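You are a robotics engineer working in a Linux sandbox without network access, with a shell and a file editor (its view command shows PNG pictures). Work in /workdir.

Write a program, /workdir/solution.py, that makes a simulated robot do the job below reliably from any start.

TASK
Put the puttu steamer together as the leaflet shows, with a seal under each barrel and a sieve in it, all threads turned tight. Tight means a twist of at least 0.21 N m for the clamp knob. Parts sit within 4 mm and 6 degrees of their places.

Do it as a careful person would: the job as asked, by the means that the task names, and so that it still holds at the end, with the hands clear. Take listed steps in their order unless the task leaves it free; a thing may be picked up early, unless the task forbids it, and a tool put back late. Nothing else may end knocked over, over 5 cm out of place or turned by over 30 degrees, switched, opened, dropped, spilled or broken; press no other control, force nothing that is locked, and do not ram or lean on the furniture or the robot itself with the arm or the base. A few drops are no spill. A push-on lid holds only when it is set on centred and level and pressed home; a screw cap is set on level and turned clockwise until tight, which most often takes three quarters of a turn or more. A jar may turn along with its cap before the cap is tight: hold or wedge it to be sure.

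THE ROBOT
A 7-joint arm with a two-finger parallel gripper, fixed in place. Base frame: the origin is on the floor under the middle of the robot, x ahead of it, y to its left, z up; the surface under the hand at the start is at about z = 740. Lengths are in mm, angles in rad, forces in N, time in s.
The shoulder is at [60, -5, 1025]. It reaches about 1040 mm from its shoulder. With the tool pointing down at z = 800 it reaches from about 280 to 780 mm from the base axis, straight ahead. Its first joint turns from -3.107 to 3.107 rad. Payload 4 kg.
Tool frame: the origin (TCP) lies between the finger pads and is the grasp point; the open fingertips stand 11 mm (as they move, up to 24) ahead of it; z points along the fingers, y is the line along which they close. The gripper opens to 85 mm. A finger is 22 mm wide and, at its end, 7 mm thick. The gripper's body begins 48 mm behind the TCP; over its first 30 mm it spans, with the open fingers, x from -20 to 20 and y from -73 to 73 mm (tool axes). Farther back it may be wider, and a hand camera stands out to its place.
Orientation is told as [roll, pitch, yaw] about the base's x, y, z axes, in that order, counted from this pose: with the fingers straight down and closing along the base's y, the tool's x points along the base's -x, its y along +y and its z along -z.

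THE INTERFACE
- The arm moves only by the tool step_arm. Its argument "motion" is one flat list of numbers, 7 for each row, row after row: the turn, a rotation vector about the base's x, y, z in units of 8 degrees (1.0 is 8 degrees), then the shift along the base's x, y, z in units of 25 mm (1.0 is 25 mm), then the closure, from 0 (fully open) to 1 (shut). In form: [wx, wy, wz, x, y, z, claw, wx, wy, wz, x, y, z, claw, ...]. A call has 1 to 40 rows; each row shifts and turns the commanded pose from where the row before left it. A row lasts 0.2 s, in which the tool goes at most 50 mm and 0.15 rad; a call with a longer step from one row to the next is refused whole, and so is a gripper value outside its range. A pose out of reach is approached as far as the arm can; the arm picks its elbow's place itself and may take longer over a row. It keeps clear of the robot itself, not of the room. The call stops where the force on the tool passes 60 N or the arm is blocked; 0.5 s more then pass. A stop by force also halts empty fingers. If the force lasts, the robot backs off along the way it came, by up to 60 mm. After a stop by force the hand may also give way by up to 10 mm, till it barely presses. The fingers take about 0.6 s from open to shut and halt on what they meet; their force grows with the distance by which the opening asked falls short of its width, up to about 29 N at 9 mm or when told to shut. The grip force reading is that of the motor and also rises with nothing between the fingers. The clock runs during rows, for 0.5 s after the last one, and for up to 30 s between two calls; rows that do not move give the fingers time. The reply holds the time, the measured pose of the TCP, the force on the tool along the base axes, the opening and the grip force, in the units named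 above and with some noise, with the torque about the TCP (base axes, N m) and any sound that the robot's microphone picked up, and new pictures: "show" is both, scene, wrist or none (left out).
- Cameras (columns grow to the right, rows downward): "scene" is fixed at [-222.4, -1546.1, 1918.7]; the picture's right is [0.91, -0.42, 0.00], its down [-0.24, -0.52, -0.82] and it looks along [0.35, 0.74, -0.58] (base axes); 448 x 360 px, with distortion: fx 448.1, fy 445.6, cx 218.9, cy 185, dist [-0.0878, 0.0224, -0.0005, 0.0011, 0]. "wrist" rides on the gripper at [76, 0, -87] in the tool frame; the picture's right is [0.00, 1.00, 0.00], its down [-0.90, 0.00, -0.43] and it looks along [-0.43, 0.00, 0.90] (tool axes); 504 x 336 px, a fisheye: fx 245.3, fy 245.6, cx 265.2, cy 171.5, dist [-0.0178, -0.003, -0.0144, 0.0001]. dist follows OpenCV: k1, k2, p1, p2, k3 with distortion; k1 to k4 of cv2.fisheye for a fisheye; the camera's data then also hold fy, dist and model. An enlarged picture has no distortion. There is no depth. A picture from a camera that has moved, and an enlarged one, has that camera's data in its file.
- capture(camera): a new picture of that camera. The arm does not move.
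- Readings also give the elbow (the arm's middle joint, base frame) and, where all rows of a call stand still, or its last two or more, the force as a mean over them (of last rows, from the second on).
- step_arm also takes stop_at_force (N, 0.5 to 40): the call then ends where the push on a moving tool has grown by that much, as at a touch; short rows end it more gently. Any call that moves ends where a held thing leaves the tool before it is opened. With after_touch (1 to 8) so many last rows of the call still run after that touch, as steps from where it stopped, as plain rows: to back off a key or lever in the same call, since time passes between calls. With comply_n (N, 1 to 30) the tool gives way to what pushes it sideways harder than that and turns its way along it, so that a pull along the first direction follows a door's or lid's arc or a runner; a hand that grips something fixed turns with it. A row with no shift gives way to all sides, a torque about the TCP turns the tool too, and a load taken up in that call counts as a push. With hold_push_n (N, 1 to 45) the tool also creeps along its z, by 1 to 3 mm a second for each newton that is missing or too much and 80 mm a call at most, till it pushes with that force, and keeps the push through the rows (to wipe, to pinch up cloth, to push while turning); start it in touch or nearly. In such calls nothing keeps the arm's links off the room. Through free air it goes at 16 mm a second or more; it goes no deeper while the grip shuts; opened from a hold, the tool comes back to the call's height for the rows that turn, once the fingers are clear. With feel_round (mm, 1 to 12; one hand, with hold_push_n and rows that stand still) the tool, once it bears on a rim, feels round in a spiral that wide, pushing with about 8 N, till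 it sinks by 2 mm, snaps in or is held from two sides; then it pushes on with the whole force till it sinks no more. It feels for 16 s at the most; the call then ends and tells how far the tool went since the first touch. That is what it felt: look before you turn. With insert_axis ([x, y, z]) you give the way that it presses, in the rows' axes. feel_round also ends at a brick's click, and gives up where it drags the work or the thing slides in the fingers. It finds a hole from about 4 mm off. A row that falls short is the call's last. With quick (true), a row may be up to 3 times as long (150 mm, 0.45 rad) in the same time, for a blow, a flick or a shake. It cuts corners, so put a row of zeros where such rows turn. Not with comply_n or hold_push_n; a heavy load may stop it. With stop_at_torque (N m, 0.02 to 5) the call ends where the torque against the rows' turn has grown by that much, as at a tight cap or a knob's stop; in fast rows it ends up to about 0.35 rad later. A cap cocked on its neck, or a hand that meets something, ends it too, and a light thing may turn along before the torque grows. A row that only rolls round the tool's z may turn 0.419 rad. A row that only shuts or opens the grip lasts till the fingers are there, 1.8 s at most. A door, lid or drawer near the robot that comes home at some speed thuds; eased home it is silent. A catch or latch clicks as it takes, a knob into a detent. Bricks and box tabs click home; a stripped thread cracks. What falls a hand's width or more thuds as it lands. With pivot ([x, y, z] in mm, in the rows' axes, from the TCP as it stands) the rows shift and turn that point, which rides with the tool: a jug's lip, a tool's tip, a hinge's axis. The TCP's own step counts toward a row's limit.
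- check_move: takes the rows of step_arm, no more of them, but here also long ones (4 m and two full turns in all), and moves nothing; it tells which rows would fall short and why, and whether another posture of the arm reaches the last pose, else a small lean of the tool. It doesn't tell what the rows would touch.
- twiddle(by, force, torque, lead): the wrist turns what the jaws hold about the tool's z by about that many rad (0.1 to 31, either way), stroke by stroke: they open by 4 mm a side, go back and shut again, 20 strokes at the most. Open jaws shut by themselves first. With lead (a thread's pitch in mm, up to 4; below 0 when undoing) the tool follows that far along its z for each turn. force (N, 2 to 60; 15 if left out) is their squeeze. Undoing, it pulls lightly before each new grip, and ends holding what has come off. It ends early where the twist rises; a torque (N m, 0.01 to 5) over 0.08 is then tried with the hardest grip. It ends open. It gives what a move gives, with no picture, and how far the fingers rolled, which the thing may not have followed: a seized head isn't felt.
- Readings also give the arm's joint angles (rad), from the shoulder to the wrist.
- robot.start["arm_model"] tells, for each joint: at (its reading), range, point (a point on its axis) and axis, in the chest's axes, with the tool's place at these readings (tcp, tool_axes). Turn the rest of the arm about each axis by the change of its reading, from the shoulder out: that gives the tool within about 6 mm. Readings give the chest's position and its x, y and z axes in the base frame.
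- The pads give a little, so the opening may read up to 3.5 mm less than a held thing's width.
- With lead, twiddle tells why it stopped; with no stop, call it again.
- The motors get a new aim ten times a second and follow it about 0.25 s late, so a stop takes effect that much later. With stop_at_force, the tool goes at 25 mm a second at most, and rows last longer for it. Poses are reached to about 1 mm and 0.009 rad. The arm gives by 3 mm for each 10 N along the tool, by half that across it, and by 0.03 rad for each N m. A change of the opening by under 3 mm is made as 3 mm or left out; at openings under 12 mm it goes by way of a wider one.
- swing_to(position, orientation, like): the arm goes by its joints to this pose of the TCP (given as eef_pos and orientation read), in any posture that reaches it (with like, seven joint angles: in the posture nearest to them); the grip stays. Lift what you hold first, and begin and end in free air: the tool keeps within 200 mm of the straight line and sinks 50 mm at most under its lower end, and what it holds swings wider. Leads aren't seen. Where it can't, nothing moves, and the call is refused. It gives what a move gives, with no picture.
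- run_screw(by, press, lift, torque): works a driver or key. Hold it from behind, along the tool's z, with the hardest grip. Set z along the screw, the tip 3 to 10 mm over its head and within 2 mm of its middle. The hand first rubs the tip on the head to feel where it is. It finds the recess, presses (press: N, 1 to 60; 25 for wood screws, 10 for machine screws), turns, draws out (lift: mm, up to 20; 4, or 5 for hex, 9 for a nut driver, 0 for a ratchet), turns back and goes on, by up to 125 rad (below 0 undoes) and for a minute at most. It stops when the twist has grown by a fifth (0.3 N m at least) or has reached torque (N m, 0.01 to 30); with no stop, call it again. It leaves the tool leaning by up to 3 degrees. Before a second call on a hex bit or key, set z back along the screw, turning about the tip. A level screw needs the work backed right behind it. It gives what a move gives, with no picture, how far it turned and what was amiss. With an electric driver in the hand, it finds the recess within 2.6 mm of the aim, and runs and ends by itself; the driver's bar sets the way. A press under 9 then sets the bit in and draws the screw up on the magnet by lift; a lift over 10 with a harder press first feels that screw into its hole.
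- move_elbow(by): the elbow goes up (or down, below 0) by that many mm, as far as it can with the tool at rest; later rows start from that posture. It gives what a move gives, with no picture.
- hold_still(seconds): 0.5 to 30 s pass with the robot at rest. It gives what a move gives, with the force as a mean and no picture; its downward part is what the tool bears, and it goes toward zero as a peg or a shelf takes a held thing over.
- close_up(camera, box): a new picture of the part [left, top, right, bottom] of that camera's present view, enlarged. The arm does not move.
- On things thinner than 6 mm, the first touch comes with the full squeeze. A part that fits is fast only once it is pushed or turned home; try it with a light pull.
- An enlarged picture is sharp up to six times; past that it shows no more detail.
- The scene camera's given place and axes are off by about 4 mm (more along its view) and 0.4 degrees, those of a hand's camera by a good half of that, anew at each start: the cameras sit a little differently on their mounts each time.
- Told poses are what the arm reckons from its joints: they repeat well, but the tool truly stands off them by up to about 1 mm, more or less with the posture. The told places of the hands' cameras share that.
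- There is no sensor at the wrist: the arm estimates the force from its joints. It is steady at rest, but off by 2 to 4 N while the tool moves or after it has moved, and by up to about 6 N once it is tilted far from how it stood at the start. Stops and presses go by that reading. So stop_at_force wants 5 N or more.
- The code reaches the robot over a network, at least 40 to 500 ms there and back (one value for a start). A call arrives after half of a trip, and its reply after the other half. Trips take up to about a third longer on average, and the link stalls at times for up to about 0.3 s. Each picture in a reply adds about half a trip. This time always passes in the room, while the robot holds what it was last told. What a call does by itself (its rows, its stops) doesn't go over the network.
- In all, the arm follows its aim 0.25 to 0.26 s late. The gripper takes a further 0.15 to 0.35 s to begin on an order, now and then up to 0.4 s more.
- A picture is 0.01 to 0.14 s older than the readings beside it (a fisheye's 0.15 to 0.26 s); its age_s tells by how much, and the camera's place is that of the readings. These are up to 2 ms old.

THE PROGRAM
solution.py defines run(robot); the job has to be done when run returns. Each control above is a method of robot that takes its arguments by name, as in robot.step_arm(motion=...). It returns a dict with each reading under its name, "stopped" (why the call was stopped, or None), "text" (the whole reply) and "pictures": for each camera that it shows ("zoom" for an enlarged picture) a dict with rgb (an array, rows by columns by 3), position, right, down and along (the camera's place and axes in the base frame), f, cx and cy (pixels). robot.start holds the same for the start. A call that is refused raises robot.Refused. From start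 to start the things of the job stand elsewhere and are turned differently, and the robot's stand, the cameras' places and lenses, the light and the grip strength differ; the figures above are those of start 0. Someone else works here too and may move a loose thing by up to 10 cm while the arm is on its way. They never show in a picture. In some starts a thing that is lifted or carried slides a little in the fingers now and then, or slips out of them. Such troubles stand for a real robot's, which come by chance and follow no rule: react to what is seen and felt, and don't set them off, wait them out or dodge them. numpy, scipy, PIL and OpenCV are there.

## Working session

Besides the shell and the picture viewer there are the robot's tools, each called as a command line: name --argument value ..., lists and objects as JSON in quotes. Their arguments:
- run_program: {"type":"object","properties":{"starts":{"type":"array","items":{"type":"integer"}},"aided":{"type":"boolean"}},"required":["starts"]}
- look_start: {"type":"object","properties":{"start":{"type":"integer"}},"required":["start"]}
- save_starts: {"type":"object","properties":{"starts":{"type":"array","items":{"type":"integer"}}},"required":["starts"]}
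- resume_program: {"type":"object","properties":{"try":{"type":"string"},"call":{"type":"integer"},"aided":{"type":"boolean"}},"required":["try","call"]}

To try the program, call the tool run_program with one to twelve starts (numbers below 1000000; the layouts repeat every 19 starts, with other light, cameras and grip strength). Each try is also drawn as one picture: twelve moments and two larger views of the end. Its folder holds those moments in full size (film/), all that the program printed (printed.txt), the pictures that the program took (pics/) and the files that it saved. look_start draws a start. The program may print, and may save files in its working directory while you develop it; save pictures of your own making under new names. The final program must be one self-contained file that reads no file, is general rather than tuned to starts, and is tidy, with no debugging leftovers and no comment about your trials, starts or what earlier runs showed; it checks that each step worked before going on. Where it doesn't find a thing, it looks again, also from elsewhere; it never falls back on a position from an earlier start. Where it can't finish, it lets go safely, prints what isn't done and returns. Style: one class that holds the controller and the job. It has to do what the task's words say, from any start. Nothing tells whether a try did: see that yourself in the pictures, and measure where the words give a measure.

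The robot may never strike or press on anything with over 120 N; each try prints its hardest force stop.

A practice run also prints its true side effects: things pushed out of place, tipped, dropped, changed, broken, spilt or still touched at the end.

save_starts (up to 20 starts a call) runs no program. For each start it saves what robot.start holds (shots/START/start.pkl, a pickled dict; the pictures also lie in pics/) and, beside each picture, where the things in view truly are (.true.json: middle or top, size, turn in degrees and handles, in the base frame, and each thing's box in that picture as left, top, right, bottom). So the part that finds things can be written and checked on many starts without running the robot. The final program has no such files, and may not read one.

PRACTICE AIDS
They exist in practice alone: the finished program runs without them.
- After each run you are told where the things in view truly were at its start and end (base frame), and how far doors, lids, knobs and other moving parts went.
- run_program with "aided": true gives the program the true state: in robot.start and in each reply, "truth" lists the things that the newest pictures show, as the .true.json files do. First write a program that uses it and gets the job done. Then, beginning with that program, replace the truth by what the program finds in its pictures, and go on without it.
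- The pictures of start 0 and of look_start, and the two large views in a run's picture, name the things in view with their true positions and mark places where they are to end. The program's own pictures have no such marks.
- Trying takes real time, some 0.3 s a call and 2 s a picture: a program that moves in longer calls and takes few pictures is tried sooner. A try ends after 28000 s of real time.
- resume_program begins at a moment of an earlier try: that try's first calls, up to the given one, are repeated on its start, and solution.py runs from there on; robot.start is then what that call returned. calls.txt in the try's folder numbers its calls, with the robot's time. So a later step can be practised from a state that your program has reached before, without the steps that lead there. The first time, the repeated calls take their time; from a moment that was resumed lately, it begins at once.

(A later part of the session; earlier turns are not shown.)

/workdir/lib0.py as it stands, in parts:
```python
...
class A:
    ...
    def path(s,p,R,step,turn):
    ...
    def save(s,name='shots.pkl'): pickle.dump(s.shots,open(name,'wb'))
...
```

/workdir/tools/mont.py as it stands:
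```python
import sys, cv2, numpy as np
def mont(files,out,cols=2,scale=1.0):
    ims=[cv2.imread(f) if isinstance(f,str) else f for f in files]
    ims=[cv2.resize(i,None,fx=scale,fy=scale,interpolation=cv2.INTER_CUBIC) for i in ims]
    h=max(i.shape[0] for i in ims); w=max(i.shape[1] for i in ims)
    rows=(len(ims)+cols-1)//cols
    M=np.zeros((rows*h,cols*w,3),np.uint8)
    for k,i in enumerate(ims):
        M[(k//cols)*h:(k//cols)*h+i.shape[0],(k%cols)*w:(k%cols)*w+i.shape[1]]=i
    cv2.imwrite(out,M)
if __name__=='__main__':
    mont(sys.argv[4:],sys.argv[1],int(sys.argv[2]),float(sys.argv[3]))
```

run_program --starts '[4]'

```text
start 4: the program ran to its end; ended at 144 s after 76 calls; force stops 0; side effects: none; picture: runs/005_start4/film.png
truly, at the start (base frame, mm): boiler gasket middle [577.0, -329.0, 744.0], turned 172.0 degrees; nozzle deck middle [560.0, 191.0, 755.0], turned -91.0 degrees; vent weight middle [371.0, 212.0, 756.0], turned 160.0 degrees; nozzle seal middle [369.0, 137.0, 744.0], turned 163.0 degrees; puttu barrel middle [479.0, 375.0, 808.0], turned -70.0 degrees; barrel sieve middle [537.0, -533.0, 792.0], turned -80.0 degrees; barrel lid middle [381.0, -296.0, 756.0], turned 68.0 degrees; nozzle seal middle [388.0, 290.0, 744.0], turned 167.0 degrees; puttu barrel middle [593.0, 441.0, 808.0], turned 10.0 degrees; barrel sieve middle [452.0, -609.0, 792.0], turned -9.0 degrees; barrel lid middle [602.0, -628.0, 756.0], turned 87.0 degrees; nozzle seal middle [373.0, 449.0, 744.0], turned -66.0 degrees; puttu barrel middle [763.0, 327.0, 808.0], turned 39.0 degrees; barrel sieve middle [672.0, -494.0, 792.0], turned 45.0 degrees; barrel lid middle [371.0, -626.0, 756.0], turned 82.0 degrees; clamp knob middle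 [345.0, -464.0, 751.0], turned -9.0 degrees
truly, at the end (base frame, mm): boiler gasket middle [577.0, -329.0, 744.0], turned 172.0 degrees; nozzle deck middle [560.0, 191.0, 755.0], turned -91.0 degrees; vent weight middle [371.0, 212.0, 756.0], turned 160.0 degrees; nozzle seal middle [369.0, 137.0, 744.0], turned 163.0 degrees; puttu barrel middle [479.0, 375.0, 808.0], turned -70.0 degrees; barrel sieve middle [537.0, -533.0, 792.0], turned -80.0 degrees; barrel lid middle [381.0, -296.0, 756.0], turned 68.0 degrees; nozzle seal middle [388.0, 290.0, 744.0], turned 167.0 degrees; puttu barrel middle [593.0, 441.0, 808.0], turned 10.0 degrees; barrel sieve middle [452.0, -609.0, 792.0], turned -9.0 degrees; barrel lid middle [602.0, -628.0, 756.0], turned 87.0 degrees; nozzle seal middle [373.0, 449.0, 744.0], turned -66.0 degrees; puttu barrel middle [763.0, 327.0, 808.0], turned 39.0 degrees; barrel sieve middle [672.0, -494.0, 792.0], turned 45.0 degrees; barrel lid middle [371.0, -626.0, 756.0], turned 82.0 degrees; clamp knob middle [345.0, -464.0, 751.0], turned -9.0 degrees
 [540.7 -59.7 991. ] o [-0.005, 0.197, -1.131] F [1.1, 0.4, 0.8] T [0.05, 0.09, 0.12] w 85.1 0.0 q [-0.497  0.6   -0.487  1.299  0.099  1.405  2.059] el 1374.1 
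deck t 44.2 p [489.4 101.6 851.7] o [0.003, -0.602, 0.901] F [1.0, 0.3, 0.5] T [-0.04, 0.07, 0.25] w 85.1 0.1 q [-0.244  0.503 -0.168  2.239 -1.429  0.428 -0.789] el 1393.8 
seal t 53.2 p [373.2 139.  828.2] o [-0.002, 0.0, -2.646] F [1.1, 0.7, 0.2] T [-0.03, 0.03, 0.11] w 85.1 0.1 q [ 0.302  0.447 -0.143  2.149  0.115  0.553 -0.035] el 1404.9 
weight t 58.8 p [396.6 228.8 835.1] o [-0.005, -0.302, -2.546] F [-0.2, 1.6, 0.7] T [-0.12, -0.07, 0.18] w 85.1 0.1 q [ 0.459  0.714 -0.209  1.625  0.131  1.121 -0.122] el 1344.0 
barrel t 67.1 p [438.8 272.7 948.6] o [-0.004, -0.499, 1.203] F [0.6, 0.9, 0.6] T [-0.13, 0.12, 0.21] w 85.1 0.0 q [ 0.466  0.279  0.094  2.019 -0.71   0.607 -1.775] el 1429.1 
barreltop t 74.7 p [456.1 354.3 954.1] o [0.0, 0.442, -2.382] F [0.3, 1.6, 0.6] T [-0.19, -0.03, -0.04] w 85.1 0.1 q [ 0.534  0.368 -0.241  1.843  0.164  0.503 -0.108] el 1418.1 
boilerside t 83.7 p [ 408.2 -127.   941.4] o [-0.007, -0.597, 0.408] F [1.1, 0.2, 1.2] T [0.12, 0.03, 0.23] w 85.1 0.0 q [-0.41   0.169  0.454  2.299 -1.018  0.771 -1.096] el 1439.0 
lid t 94.3 p [ 378.2 -238.   830.3] o [0.004, -0.552, -1.538] F [0.9, -1.0, 0.9] T [0.14, -0.04, 0.06] w 85.1 0.1 q [0.007 0.538 0.333 2.267 1.112 0.396 0.826] el 1384.9 
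lidtop t 102.7 p [ 359.  -274.7  845.2] o [0.001, 0.438, 2.395] F [1.0, -0.1, 1.0] T [-0.02, -0.13, 0.09] w 85.1 0.2 q [-0.778  0.379 -0.045  2.372 -0.438 -0.051  0.436] el 1415.9 
knob t 110.8 p [ 348.4 -426.   816.6] o [0.005, -0.501, -1.689] F [0.4, -1.3, 2.1] T [0.34, -0.28, -0.03] w 85.1 0.1 q [-0.468  0.672  0.396  1.977  0.616  0.269  1.627] el 1353.0 
knobtop t 120.7 p [ 328.1 -437.4  821.1] o [-0.002, 0.438, 2.14] F [1.1, -0.4, 1.2] T [0.2, 0.03, -0.03] w 85.1 0.0 q [-0.988  0.578  0.063  2.063 -0.672  0.079  0.691] el 1377.0 
sieve t 128.8 p [ 452.4 -495.4  893.3] o [0.002, -0.606, -1.587] F [0.9, -0.1, 1.6] T [0.17, -0.22, 0.03] w 85.1 0.1 q [-0.504  0.696  0.288  1.588  0.55   0.548  1.82 ] el 1346.9 
sievetop t 136.8 p [ 435.6 -583.4  921.5] o [-0.002, 0.438, 2.141] F [0.9, -0.4, 1.1] T [0.13, -0.12, -0.04] w 85.1 0.1 q [-0.747  0.756  0.48   1.309 -0.515  0.742  0.353] el 1329.0 
gasket t 143.7 p [ 572.9 -325.4  925.2] o [-0.002, 0.3, 2.588] F [0.3, 1.7, 2.2] T [-0.16, 0.0, -0.02] w 85.1 0.1 q [-0.325  0.625  0.412  1.471 -0.361  0.812  0.29 ] el 1365.1 
70.6674337387085
```

```bash
cd /workdir; d=$(ls -d runs/* | tail -1); echo $d; cat $d/printed.txt | cut -c1-260; python3 tools/mont.py v/a.png 4 1 $(ls $d/pics/*zoom.png | head -12); python3 tools/mont.py v/b.png 4 1 $(ls $d/pics/*zoom.png | tail -12)
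```

```text
runs/005_start4
5.8 t 1.8 p [511.4 197.  924.7] o [0.004, 0.0, -0.12] F [0.3, 1.1, 2.5] T [-0.07, -0.01, 0.11] w 85.1 0.0 q [-0.093  0.709 -0.874  1.51   0.565  1.189  2.147] el 1347.0 
4.7 t 4.8 p [543.3 236.2 925.4] o [-0.007, 0.003, -1.214] F [1.0, 0.6, 0.8] T [-0.1, 0.08, 0.09] w 85.1 0.1 q [ 0.145  0.716 -0.569  1.328  0.382  1.211  1.19 ] el 1344.0 
3.7 t 7.8 p [589.6 230.4 923.8] o [0.0, -0.007, -2.218] F [0.7, 0.4, 1.4] T [0.04, 0.01, 0.17] w 85.1 0.0 q [ 0.262  0.761 -0.304  1.161  0.22   1.257  0.368] el 1331.1 
2.6 t 10.8 p [607.8 182.  924.7] o [0.0, 0.0, 2.962] F [-0.2, 0.6, 1.0] T [0.03, -0.09, 0.04] w 85.1 0.1 q [ 0.302  0.731 -0.035  1.178  0.024  1.234 -0.517] el 1338.2 
1.6 t 13.9 p [578.6 146.6 924.9] o [0.002, 0.004, 1.965] F [0.4, 1.2, 2.2] T [-0.15, 0.02, 0.12] w 85.1 0.0 q [ 0.396  0.644  0.213  1.353 -0.136  1.161 -1.346] el 1361.1 
0.5 t 16.9 p [528.6 153.  925. ] o [-0.001, -0.002, 0.866] F [2.0, 0.1, 1.6] T [0.11, 0.06, 0.2] w 85.1 0.1 q [ 0.611  0.564  0.471  1.546 -0.278  1.096 -2.353] el 1379.1 
1.0 t 20.6 p [538.1 -78.8 991. ] o [0.004, 0.204, 0.848] F [0.4, -0.1, 0.7] T [0.06, 0.02, 0.15] w 85.1 0.1 q [ 0.265  0.586  0.578  1.325 -0.127  1.41  -2.018] el 1373.0 
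2.0 t 23.6 p [547.3 -79.7 991. ] o [-0.004, 0.199, 1.86] F [1.1, 0.0, 1.2] T [0.14, 0.05, 0.09] w 85.1 0.1 q [ 0.187  0.438  0.353  1.517  0.037  1.126 -1.166] el 1405.0 
3.14 t 26.9 p [555.5 -71.9 990.8] o [0.004, 0.202, 3.0] F [1.8, 0.6, 1.7] T [-0.08, 0.14, 0.18] w 85.1 0.0 q [-0.117  0.361  0.04   1.614 -0.017  0.962  0.019] el 1418.0 
4.2 t 29.9 p [551.6 -61.9 991.8] o [-0.002, 0.199, -2.227] F [-0.3, -0.2, 1.1] T [0.21, -0.16, 0.15] w 85.1 0.1 q [-0.407  0.443 -0.25   1.503 -0.08   1.119  1.133] el 1406.1 
5.3 t 33.0 p [540.7 -59.7 991. ] o [-0.005, 0.197, -1.131] F [1.1, 0.4, 0.8] T [0.05, 0.09, 0.12] w 85.1 0.0 q [-0.497  0.6   -0.487  1.299  0.099  1.405  2.059] el 1374.1 
deck t 44.2 p [489.4 101.6 851.7] o [0.003, -0.602, 0.901] F [1.0, 0.3, 0.5] T [-0.04, 0.07, 0.25] w 85.1 0.1 q [-0.244  0.503 -0.168  2.239 -1.429  0.428 -0.789] el 1393.8 
seal t 53.2 p [373.2 139.  828.2] o [-0.002, 0.0, -2.646] F [1.1, 0.7, 0.2] T [-0.03, 0.03, 0.11] w 85.1 0.1 q [ 0.302  0.447 -0.143  2.149  0.115  0.553 -0.035] el 1404.9 
weight t 58.8 p [396.6 228.8 835.1] o [-0.005, -0.302, -2.546] F [-0.2, 1.6, 0.7] T [-0.12, -0.07, 0.18] w 85.1 0.1 q [ 0.459  0.714 -0.209  1.625  0.131  1.121 -0.122] el 1344.0 
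barrel t 67.1 p [438.8 272.7 948.6] o [-0.004, -0.499, 1.203] F [0.6, 0.9, 0.6] T [-0.13, 0.12, 0.21] w 85.1 0.0 q [ 0.466  0.279  0.094  2.019 -0.71   0.607 -1.775] el 1429.1 
barreltop t 74.7 p [456.1 354.3 954.1] o [0.0, 0.442, -2.382] F [0.3, 1.6, 0.6] T [-0.19, -0.03, -0.04] w 85.1 0.1 q [ 0.534  0.368 -0.241  1.843  0.164  0.503 -0.108] el 1418.1 
boilerside t 83.7 p [ 408.2 -127.   941.4] o [-0.007, -0.597, 0.408] F [1.1, 0.2, 1.2] T [0.12, 0.03, 0.23] w 85.1 0.0 q [-0.41   0.169  0.454  2.299 -1.018  0.771 -1.096] el 1439.0 
lid t 94.3 p [ 378.2 -238.   830.3] o [0.004, -0.552, -1.538] F [0.9, -1.0, 0.9] T [0.14, -0.04, 0.06] w 85.1 0.1 q [0.007 0.538 0.333 2.267 1.112 0.396 0.826] el 1384.9 
lidtop t 102.7 p [ 359.  -274.7  845.2] o [0.001, 0.438, 2.395] F [1.0, -0.1, 1.0] T [-0.02, -0.13, 0.09] w 85.1 0.2 q [-0.778  0.379 -0.045  2.372 -0.438 -0.051  0.436] el 1415.9 
knob t 110.8 p [ 348.4 -426.   816.6] o [0.005, -0.501, -1.689] F [0.4, -1.3, 2.1] T [0.34, -0.28, -0.03] w 85.1 0.1 q [-0.468  0.672  0.396  1.977  0.616  0.269  1.627] el 1353.0 
knobtop t 120.7 p [ 328.1 -437.4  821.1] o [-0.002, 0.438, 2.14] F [1.1, -0.4, 1.2] T [0.2, 0.03, -0.03] w 85.1 0.0 q [-0.988  0.578  0.063  2.063 -0.672  0.079  0.691] el 1377.0 
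sieve t 128.8 p [ 452.4 -495.4  893.3] o [0.002, -0.606, -1.587] F [0.9, -0.1, 1.6] T [0.17, -0.22, 0.03] w 85.1 0.1 q [-0.504  0.696  0.288  1.588  0.55   0.548  1.82 ] el 1346.9 
sievetop t 136.8 p [ 435.6 -583.4  921.5] o [-0.002, 0.438, 2.141] F [0.9, -0.4, 1.1] T [0.13, -0.12, -0.04] w 85.1 0.1 q [-0.747  0.756  0.48   1.309 -0.515  0.742  0.353] el 1329.0 
gasket t 143.7 p [ 572.9 -325.4  925.2] o [-0.002, 0.3, 2.588] F [0.3, 1.7, 2.2] T [-0.16, 0.0, -0.02] w 85.1 0.1 q [-0.325  0.625  0.412  1.471 -0.361  0.812  0.29 ] el 1365.1 
70.6674337387085
```

View /workdir/v/a.png

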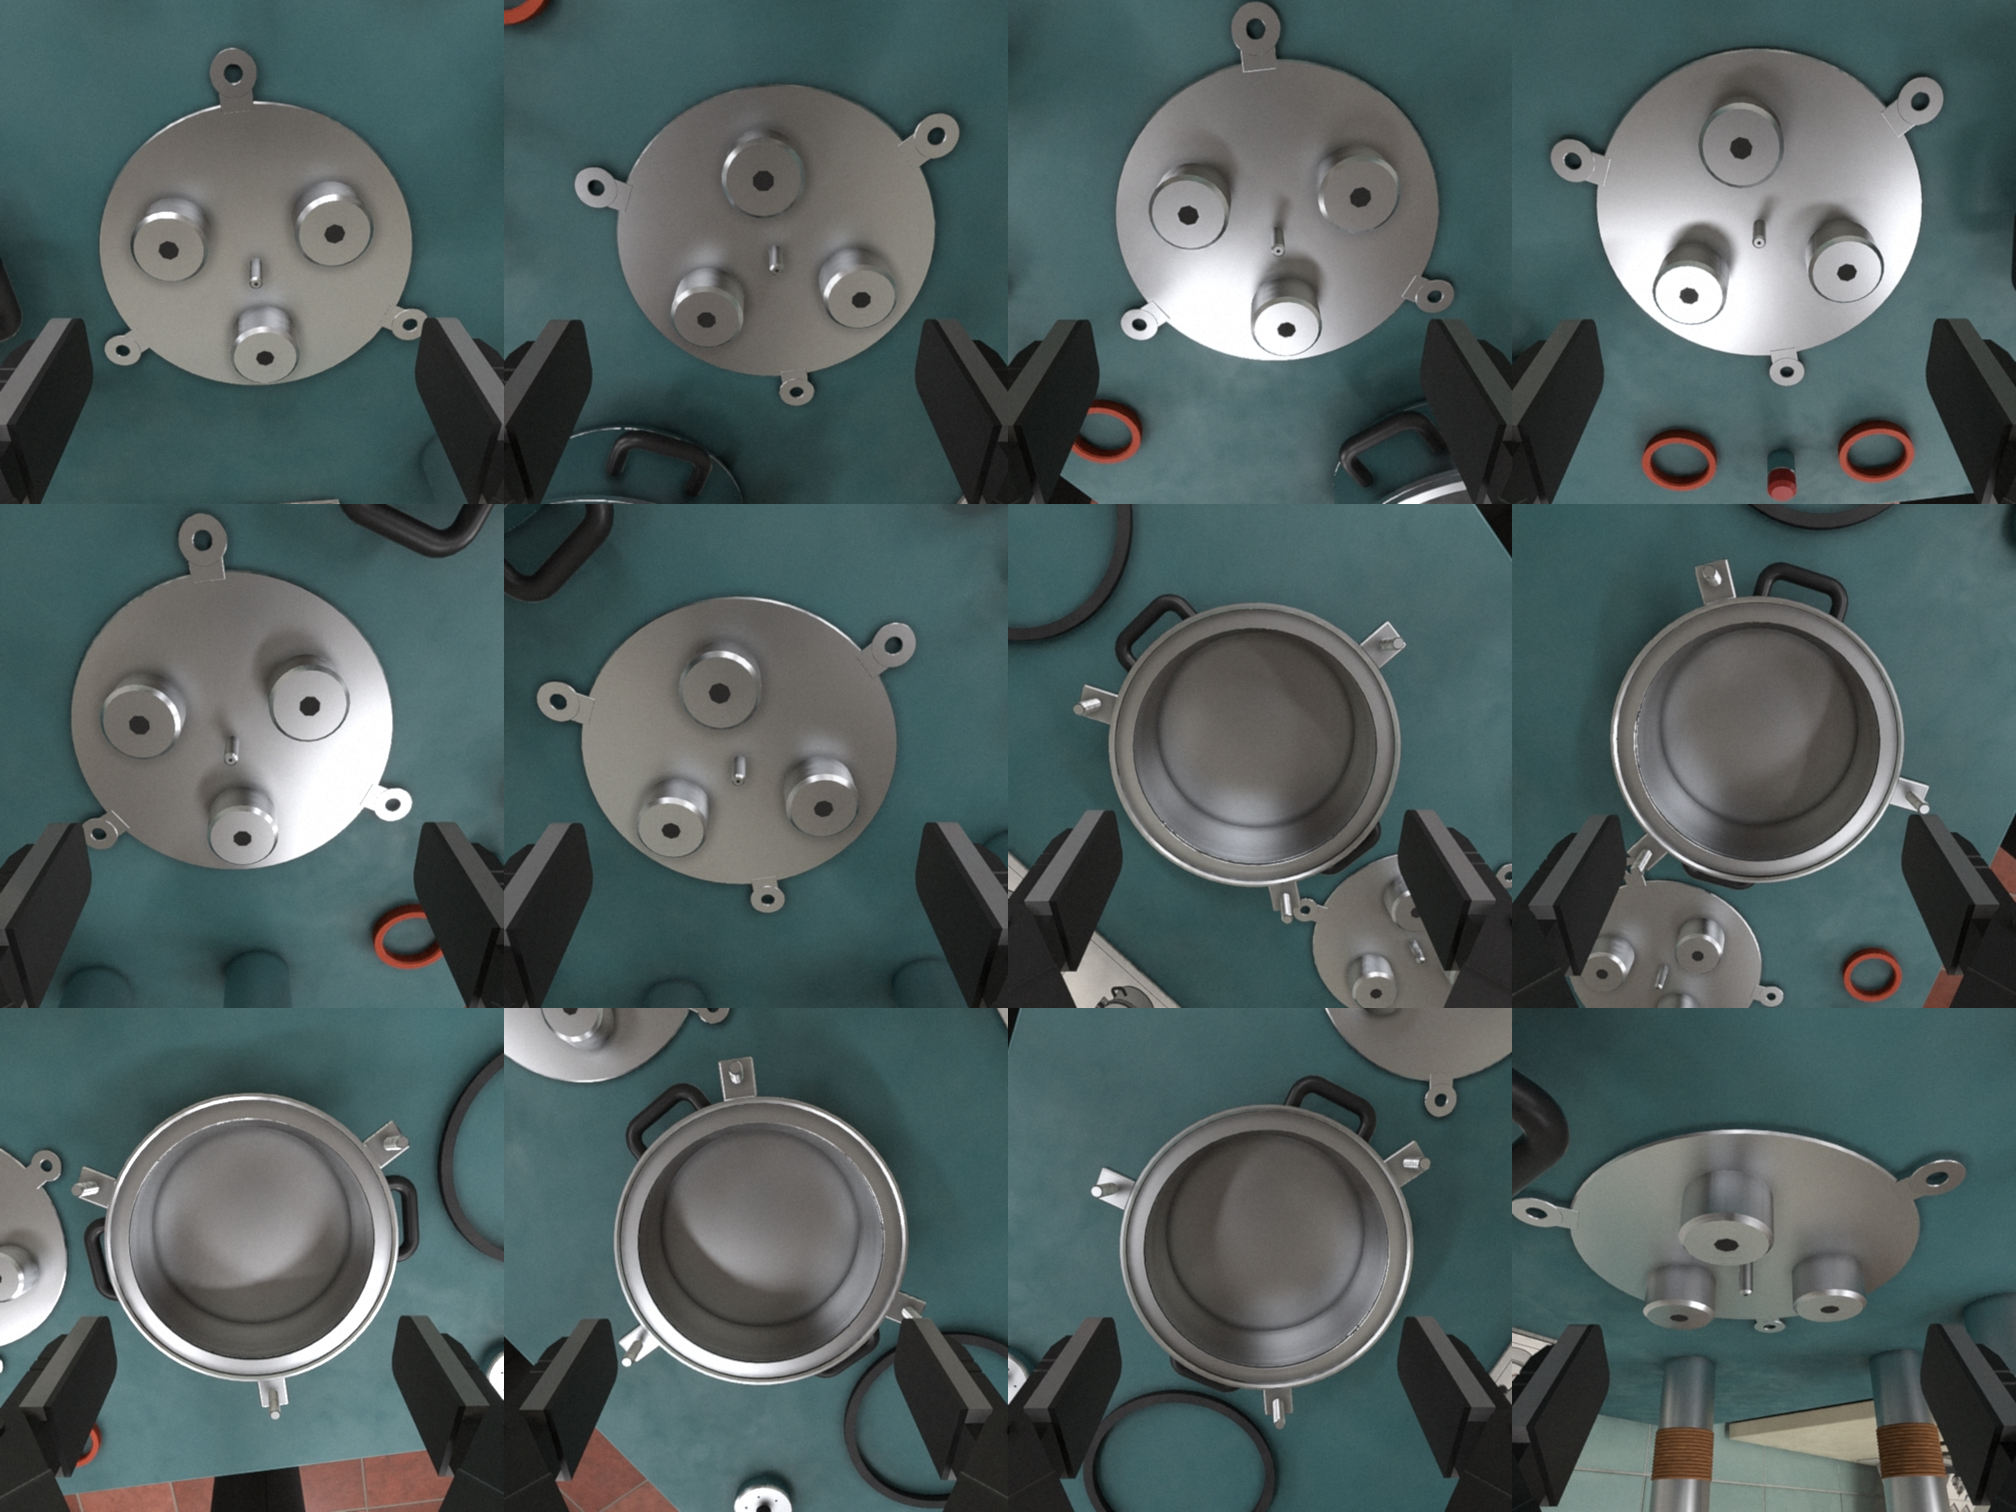

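View /workdir/v/b.png

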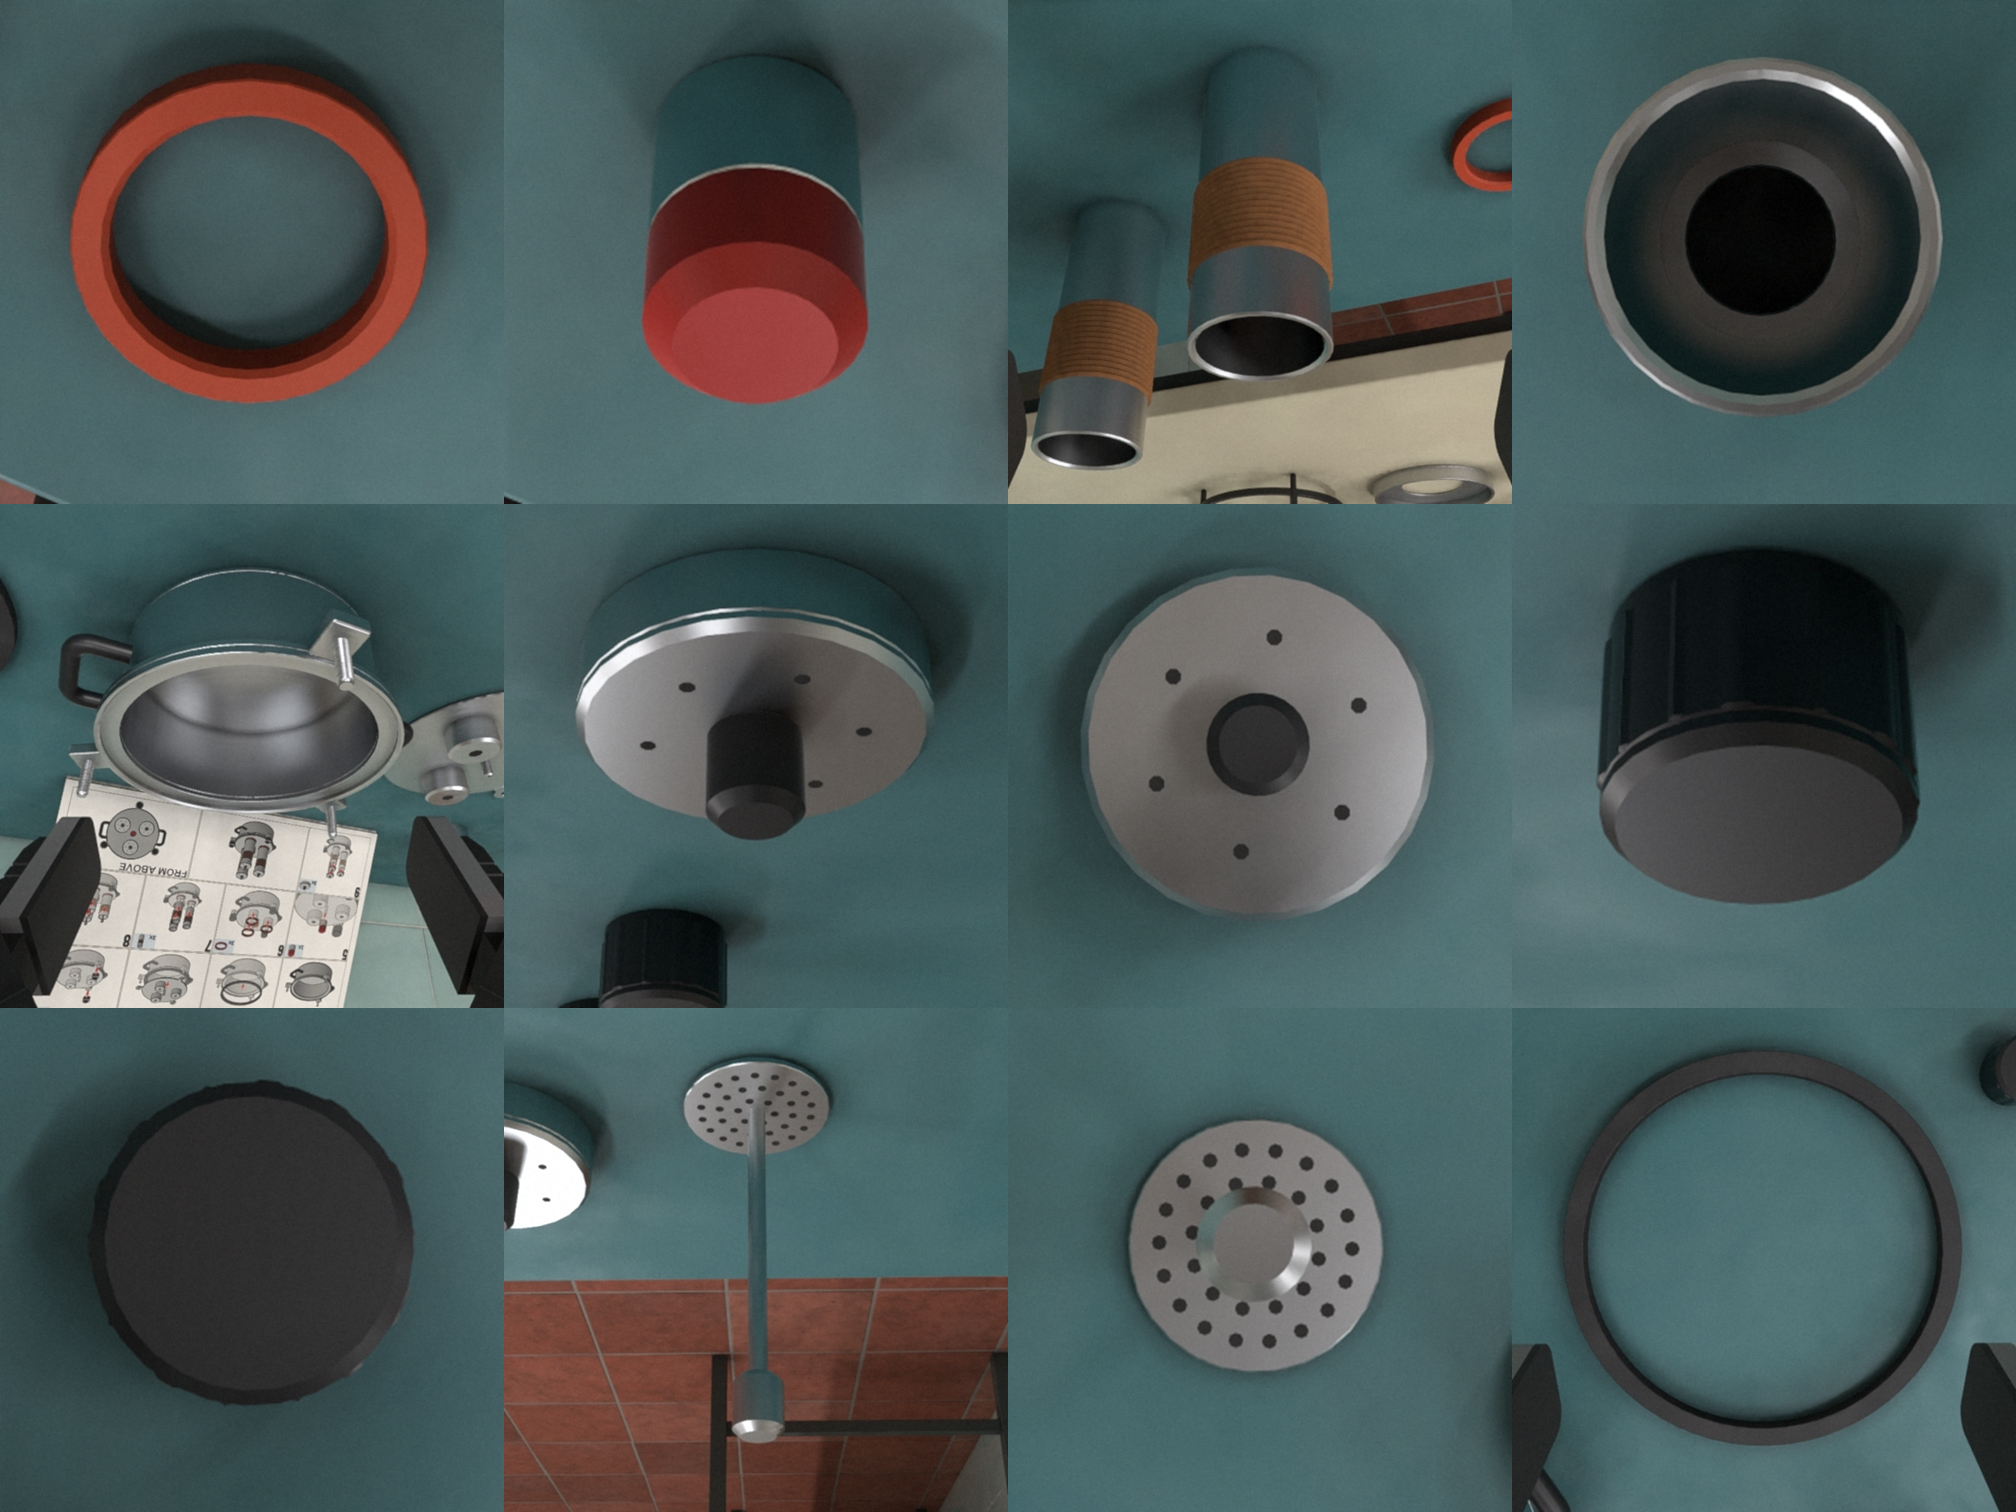

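```bash
cd /workdir; cat > tools/geo.py <<'E'
import pickle,numpy as np,cv2
from scipy.optimize import least_squares
from scipy.spatial.transform import Rotation as Rot
np.set_printoptions(precision=2,suppress=True,linewidth=160)
def cam(p,c=np.zeros(6)):
    C=np.array([p['right'],p['down'],p['along']]).T
    U,_,V=np.linalg.svd(C);C=U@V
    return p['position']+C@c[:3], C@Rot.from_rotvec(c[3:]/1000).as_matrix()
def proj(p,X,c=np.zeros(6)):
    o,C=cam(p,c); v=(np.asarray(X,float)-o)@C
    return v[...,:2]/v[...,2:]*p['f']+[p['cx'],p['cy']]
def back(p,uv,z,c=np.zeros(6)):
    o,C=cam(p,c); uv=np.asarray(uv,float)
    d=np.concatenate([(uv-[p['cx'],p['cy']])/p['f'],np.ones(uv.shape[:-1]+(1,))],-1)@C.T
    return o+d*((z-o[2])/d[...,2:])
def dark(p,uv,r):
    g=p['rgb'].astype(float).mean(2); uv=np.array(uv,float)
    yy,xx=np.mgrid[:g.shape[0],:g.shape[1]]
    for _ in range(4):
        m=np.hypot(xx-uv[0],yy-uv[1])<r
        lo,hi=np.percentile(g[m],[5,70]); w=np.clip(((lo+hi)/2-g)/(hi-lo)*3+.5,0,1)*m
        uv=np.array([(w*xx).sum(),(w*yy).sum()])/w.sum()
    return uv,w.sum()
E
cat > tools/cal1.py <<'E'
import sys; sys.path.insert(0,'tools')
from geo import *
S=pickle.load(open('runs/005_start4/shots.pkl','rb'))
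Dk=[p for p in S if p['tag']=='deck']
X=back(Dk[0],[[169,250],[334,233],[264,358]],770); print(X)
obs=[[dark(p,u,22 if i<6 else 16)[0] for u in proj(p,X)] for i,p in enumerate(Dk)]
for n in (6,7):
  def res(x):
    return np.concatenate([(proj(p,x[6:].reshape(3,3),x[:6])-o).ravel() for p,o in zip(Dk[:n],obs)]+[x[:3]/2.5*.3,x[3:6]/4*.3])
  r=least_squares(res,np.r_[np.zeros(6),X.ravel()])
  print(r.x[:6],r.x[6:].reshape(3,3)); print(r.fun[:-6].reshape(-1,6))
  print(np.sqrt(np.diag(np.linalg.inv(r.jac.T@r.jac)))*.3)
  P=r.x[6:].reshape(3,3);print(P.mean(0),np.linalg.norm(P-P.mean(0),axis=1))
np.save('cal4.npy',r.x)
print([ (p['f'],p['cx'],p['cy']) for p in Dk])
for p in Dk:
    o,C=cam(p); print(p['tR'].T@(o-p['tp']), Rot.from_matrix(p['tR'].T@C).as_rotvec()*1000)
E
python3 tools/cal1.py
```

```text
[[543.6  145.66 770.  ]
 [544.47 237.43 770.  ]
 [624.19 189.83 770.  ]]
[ 0.11  0.81  0.6  -0.8   1.25  0.58] [[545.68 145.32 767.66]
 [546.99 238.37 767.53]
 [626.91 190.71 767.63]]
[[ 0.5  -0.05  0.36 -0.15  0.48 -0.23]
 [-0.26  0.28 -0.28  0.34 -0.3   0.38]
 [ 0.04 -0.3   0.08 -0.36  0.01 -0.38]
 [ 0.11  0.35  0.09  0.23  0.12  0.45]
 [-0.05 -0.22 -0.05 -0.11 -0.28 -0.27]
 [-0.18 -0.04 -0.16  0.04 -0.22  0.04]]
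[0.73 2.3  2.49 2.29 2.59 3.71 0.34 0.9  5.21 0.32 0.91 5.21 1.3  0.28 5.21]
[573.19 191.47 767.61] [53.73 53.73 53.72]
[ -1.35   5.46   5.75   6.94   6.47 -20.36] [[547.1  146.71 772.47]
 [546.55 236.27 774.02]
 [624.42 192.07 772.65]]
[[ 0.63 -0.83  0.45  0.72  0.4  -0.15]
 [-0.31 -0.16 -0.33  0.9  -0.37  0.38]
 [-0.01 -0.44  0.07  0.18 -0.16 -0.67]
 [ 0.02  0.03 -0.09  1.02  0.19 -0.06]
 [-0.13 -0.81 -0.14  1.06  0.05 -0.98]
 [-0.03 -0.74 -0.01  1.3  -0.16 -0.26]
 [-0.38  1.18 -0.38 -2.77  0.8   0.96]]
[0.63 0.58 2.31 1.98 2.34 3.05 0.19 0.37 0.33 0.2  0.38 0.34 0.53 0.23 0.34]
[572.69 191.68 773.04] [51.75 51.69 51.73]
[(478.7, 253.9, 251.3), (480.0, 249.4, 252.4), (477.0, 251.6, 252.6), (478.7, 252.6, 252.0), (479.0, 252.4, 251.6), (479.8, 249.8, 251.7), (461.9, 252.6, 251.4)]
[ 75.95   0.35 -86.4 ] [-346.71 -351.23 1543.28]
[ 76.34   0.01 -86.17] [-349.96 -349.64 1543.73]
[ 75.7   -0.38 -86.33] [-349.42 -348.88 1543.69]
[ 75.41  -0.58 -86.5 ] [-348.98 -347.03 1543.78]
[ 75.19  -0.1  -86.  ] [-347.83 -349.16 1542.67]
[ 75.39   0.63 -86.15] [-347.16 -350.31 1543.75]
[ 75.9    0.39 -86.36] [-347.52 -350.54 1542.37]
```

```bash
cd /workdir; cat >> tools/geo.py <<'E'
def ortho(p,ctr,half,res,c=np.zeros(6)):
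    t=np.arange(-half,half+res/2,res); X=np.zeros((len(t),len(t),3))+ctr
    X[...,0]+=t[None,:]; X[...,1]-=t[:,None]
    uv=proj(p,X,c).astype(np.float32)
    return cv2.remap(p['rgb'],uv[...,0],uv[...,1],cv2.INTER_CUBIC),X
def hole(p,X,c=np.zeros(6),r=10):
    X=np.array(X,float)
    for _ in range(4):
        im,G=ortho(p,X,r,0.25,c); g=im.astype(float).mean(2); m=np.linalg.norm(G-X,axis=2)<r
        lo,hi=np.percentile(g[m],[5,70]); w=np.clip(((lo+hi)/2-g)/(hi-lo)*3+.5,0,1)*m
        X=(G*w[...,None]).sum((0,1))/w.sum()
    return proj(p,X,c),np.sqrt(w.sum()/np.pi)*.25
E
cat > tools/cal1.py <<'E'
import sys; sys.path.insert(0,'tools')
from geo import *
S=pickle.load(open('runs/005_start4/shots.pkl','rb'))
Dk=[p for p in S if p['tag']=='deck']
X=back(Dk[0],[[169,250],[334,233],[264,358]],770)
X=np.array([[545.68,145.32,769],[546.99,238.37,769],[626.91,190.71,769]])
obs=[[hole(p,x)[0] for x in X] for p in Dk]
print([hole(Dk[0],x)[1] for x in X],[hole(Dk[6],x)[1] for x in X])
def res(x):
    return np.concatenate([(proj(p,x[6:].reshape(3,3),x[:6])-o).ravel() for p,o in zip(Dk,obs)]+[x[:3]/2.5*.3,x[3:6]/4*.3])
r=least_squares(res,np.r_[np.zeros(6),X.ravel()])
print(r.x[:6],r.x[6:].reshape(3,3)); print(r.fun[:-6].reshape(-1,6))
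print(np.sqrt(np.diag(np.linalg.inv(r.jac.T@r.jac)))*.3)
P=r.x[6:].reshape(3,3);print(P.mean(0),np.linalg.norm(P-P.mean(0),axis=1))
np.save('cal4.npy',r.x)
E
python3 tools/cal1.py
```

```text
[np.float64(5.49525263593391), np.float64(5.472754798620349), np.float64(5.429593685324529)] [np.float64(5.405192823424664), np.float64(5.259837517659364), np.float64(5.3712148924370595)]
[ 0.39  1.65  0.53 -1.12  0.29  1.3 ] [[545.75 145.64 769.8 ]
 [547.14 238.05 769.63]
 [626.45 190.65 769.81]]
[[ 0.49 -0.04  0.33 -0.13  0.45 -0.22]
 [-0.28  0.29 -0.29  0.39 -0.33  0.41]
 [ 0.06 -0.29  0.1  -0.37  0.01 -0.35]
 [ 0.1   0.33  0.08  0.17  0.06  0.44]
 [-0.07 -0.2  -0.12 -0.15 -0.33 -0.32]
 [-0.25 -0.04 -0.23  0.03 -0.23  0.04]
 [ 0.1  -0.01  0.28  0.04  0.08 -0.02]]
[0.64 0.59 2.32 1.96 2.3  3.02 0.2  0.38 0.32 0.2  0.39 0.33 0.54 0.23 0.34]
[573.11 191.45 769.75] [53.36 53.35 53.34]
```

```bash
cd /workdir; cat >> tools/geo.py <<'E'
def samp(p,X,c=np.zeros(6)):
    uv=proj(p,X,c).astype(np.float32); sh=uv.shape[:-1]; uv=uv.reshape(-1,sh[-1],2)
    return cv2.remap(p['rgb'].astype(np.float32),uv[...,0],uv[...,1],cv2.INTER_CUBIC).reshape(sh+(3,))
def rzmap(ps,ctr,rs,zs,c):
    a=np.linspace(0,2*np.pi,120,endpoint=False); M=np.zeros((len(zs),len(rs)-1))
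    for p in ps:
        for i,z in enumerate(zs):
            X=np.stack([ctr[0]+np.cos(a)[:,None]*rs,ctr[1]+np.sin(a)[:,None]*rs,z+0*a[:,None]*rs],-1)
            M[i]+=np.sqrt(np.linalg.norm(np.diff(samp(p,X,c),axis=1),axis=2)).mean(0)
    return M
def showmap(M,rs,zs,W=900,H=600):
    m=(M-M.min())/(M.max()-M.min()); im=cv2.applyColorMap((cv2.resize(m[::-1],(W,H),interpolation=cv2.INTER_CUBIC).clip(0,1)*255).astype(np.uint8),cv2.COLORMAP_TURBO)
    from scipy.ndimage import maximum_filter
    for i,j in zip(*np.nonzero((M==maximum_filter(M,7))&(m>.35))):
        r=(rs[j]+rs[j+1])/2; x=int((j+.5)/M.shape[1]*W);y=int(H-(i+.5)/M.shape[0]*H)
        cv2.putText(im,f'{r:.1f},{zs[i]-740:.1f}',(x-40,y),0,.5,(255,255,255),1); 
    return im
def fitcircle(ps,x0,c,free=(0,1,2,3),win=2.5):
    "x=(cx,cy,z,r)"
    x=np.array(x0,float);a=np.linspace(0,2*np.pi,120,endpoint=False);free=list(free)
    for w in (win,win/2,win/2):
        obs=[]
        for p in ps:
            t=np.linspace(-w,w,41);rs=x[3]+t
            X=np.stack([x[0]+np.cos(a)[:,None]*rs,x[1]+np.sin(a)[:,None]*rs,x[2]+0*a[:,None]*rs],-1)
            g=np.linalg.norm(np.diff(samp(p,X,c),axis=1),axis=2);k=g.argmax(1)
            obs.append(proj(p,(X[np.arange(120),k]+X[np.arange(120),k+1])/2,c))
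        def res(v):
            y=x.copy();y[free]=v
            return np.concatenate([np.linalg.norm(back(p,o,y[2],c)[:,:2]-y[:2],axis=1)-y[3] for p,o in zip(ps,obs)])
        r=least_squares(res,x[free],loss='cauchy',f_scale=.2);x[free]=r.x
    return x,np.median(abs(r.fun))
E
cat > tools/m1.py <<'E'
import sys; sys.path.insert(0,'tools')
from geo import *
from mont import mont
S=pickle.load(open('runs/005_start4/shots.pkl','rb'));c=np.load('cal4.npy')[:6]
g=lambda *t:[p for p in S if p['tag'] in t]
Dk=g('deck');B=g('boiler','boilerside')
print(back(B[0],[[100,240],[392,240],[245,98],[245,381]],825,c))
D=[573.11,191.45]
rs=np.arange(90,104,.2);zs=np.arange(736,752,.25)
ims=[showmap(rzmap(Dk,D,rs,zs,c),rs,zs)]
rs=np.arange(14,26,.15);zs=np.arange(740,774,.25)
ims+=[showmap(rzmap(Dk,[545.75,145.64],rs,zs,c)+rzmap(Dk,[547.14,238.05],rs,zs,c)+rzmap(Dk,[626.45,190.65],rs,zs,c),rs,zs)]
rs=np.arange(0.5,6,.1);zs=np.arange(740,774,.25)
ims+=[showmap(rzmap(Dk,D,rs,zs,c),rs,zs)]
ctr=back(B[0],[[100,240],[392,240],[245,98],[245,381]],825,c).mean(0)
best=max(((rzmap(B,ctr[:2]+[dx,dy],np.arange(94,106,.4),np.arange(810,835,2.),c).max(),dx,dy) for dx in range(-6,7,2) for dy in range(-6,7,2)));print(best)
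ctr=ctr[:2]+best[1:]
best=max(((rzmap(B,ctr[:2]+[dx,dy],np.arange(94,106,.4),np.arange(810,835,1.),c).max(),dx,dy) for dx in np.arange(-1,1.1,.5) for dy in np.arange(-1,1.1,.5)));print(best)
ctr=ctr[:2]+best[1:];print(ctr)
rs=np.arange(76,108,.2);zs=np.arange(805,840,.25)
ims+=[showmap(rzmap(B,ctr,rs,zs,c),rs,zs)]
mont(ims,'v/a.png',2)
E
python3 tools/m1.py
```

```text
[[ 616.32 -141.74  825.  ]
 [ 470.83  -12.88  825.  ]
 [ 484.72 -144.39  825.  ]
 [ 613.98    0.5   825.  ]]
(np.float64(30.428120851516724), 4, 4)
(np.float64(35.69906949996948), np.float64(-0.5), np.float64(0.5))
[549.96 -70.13]
```

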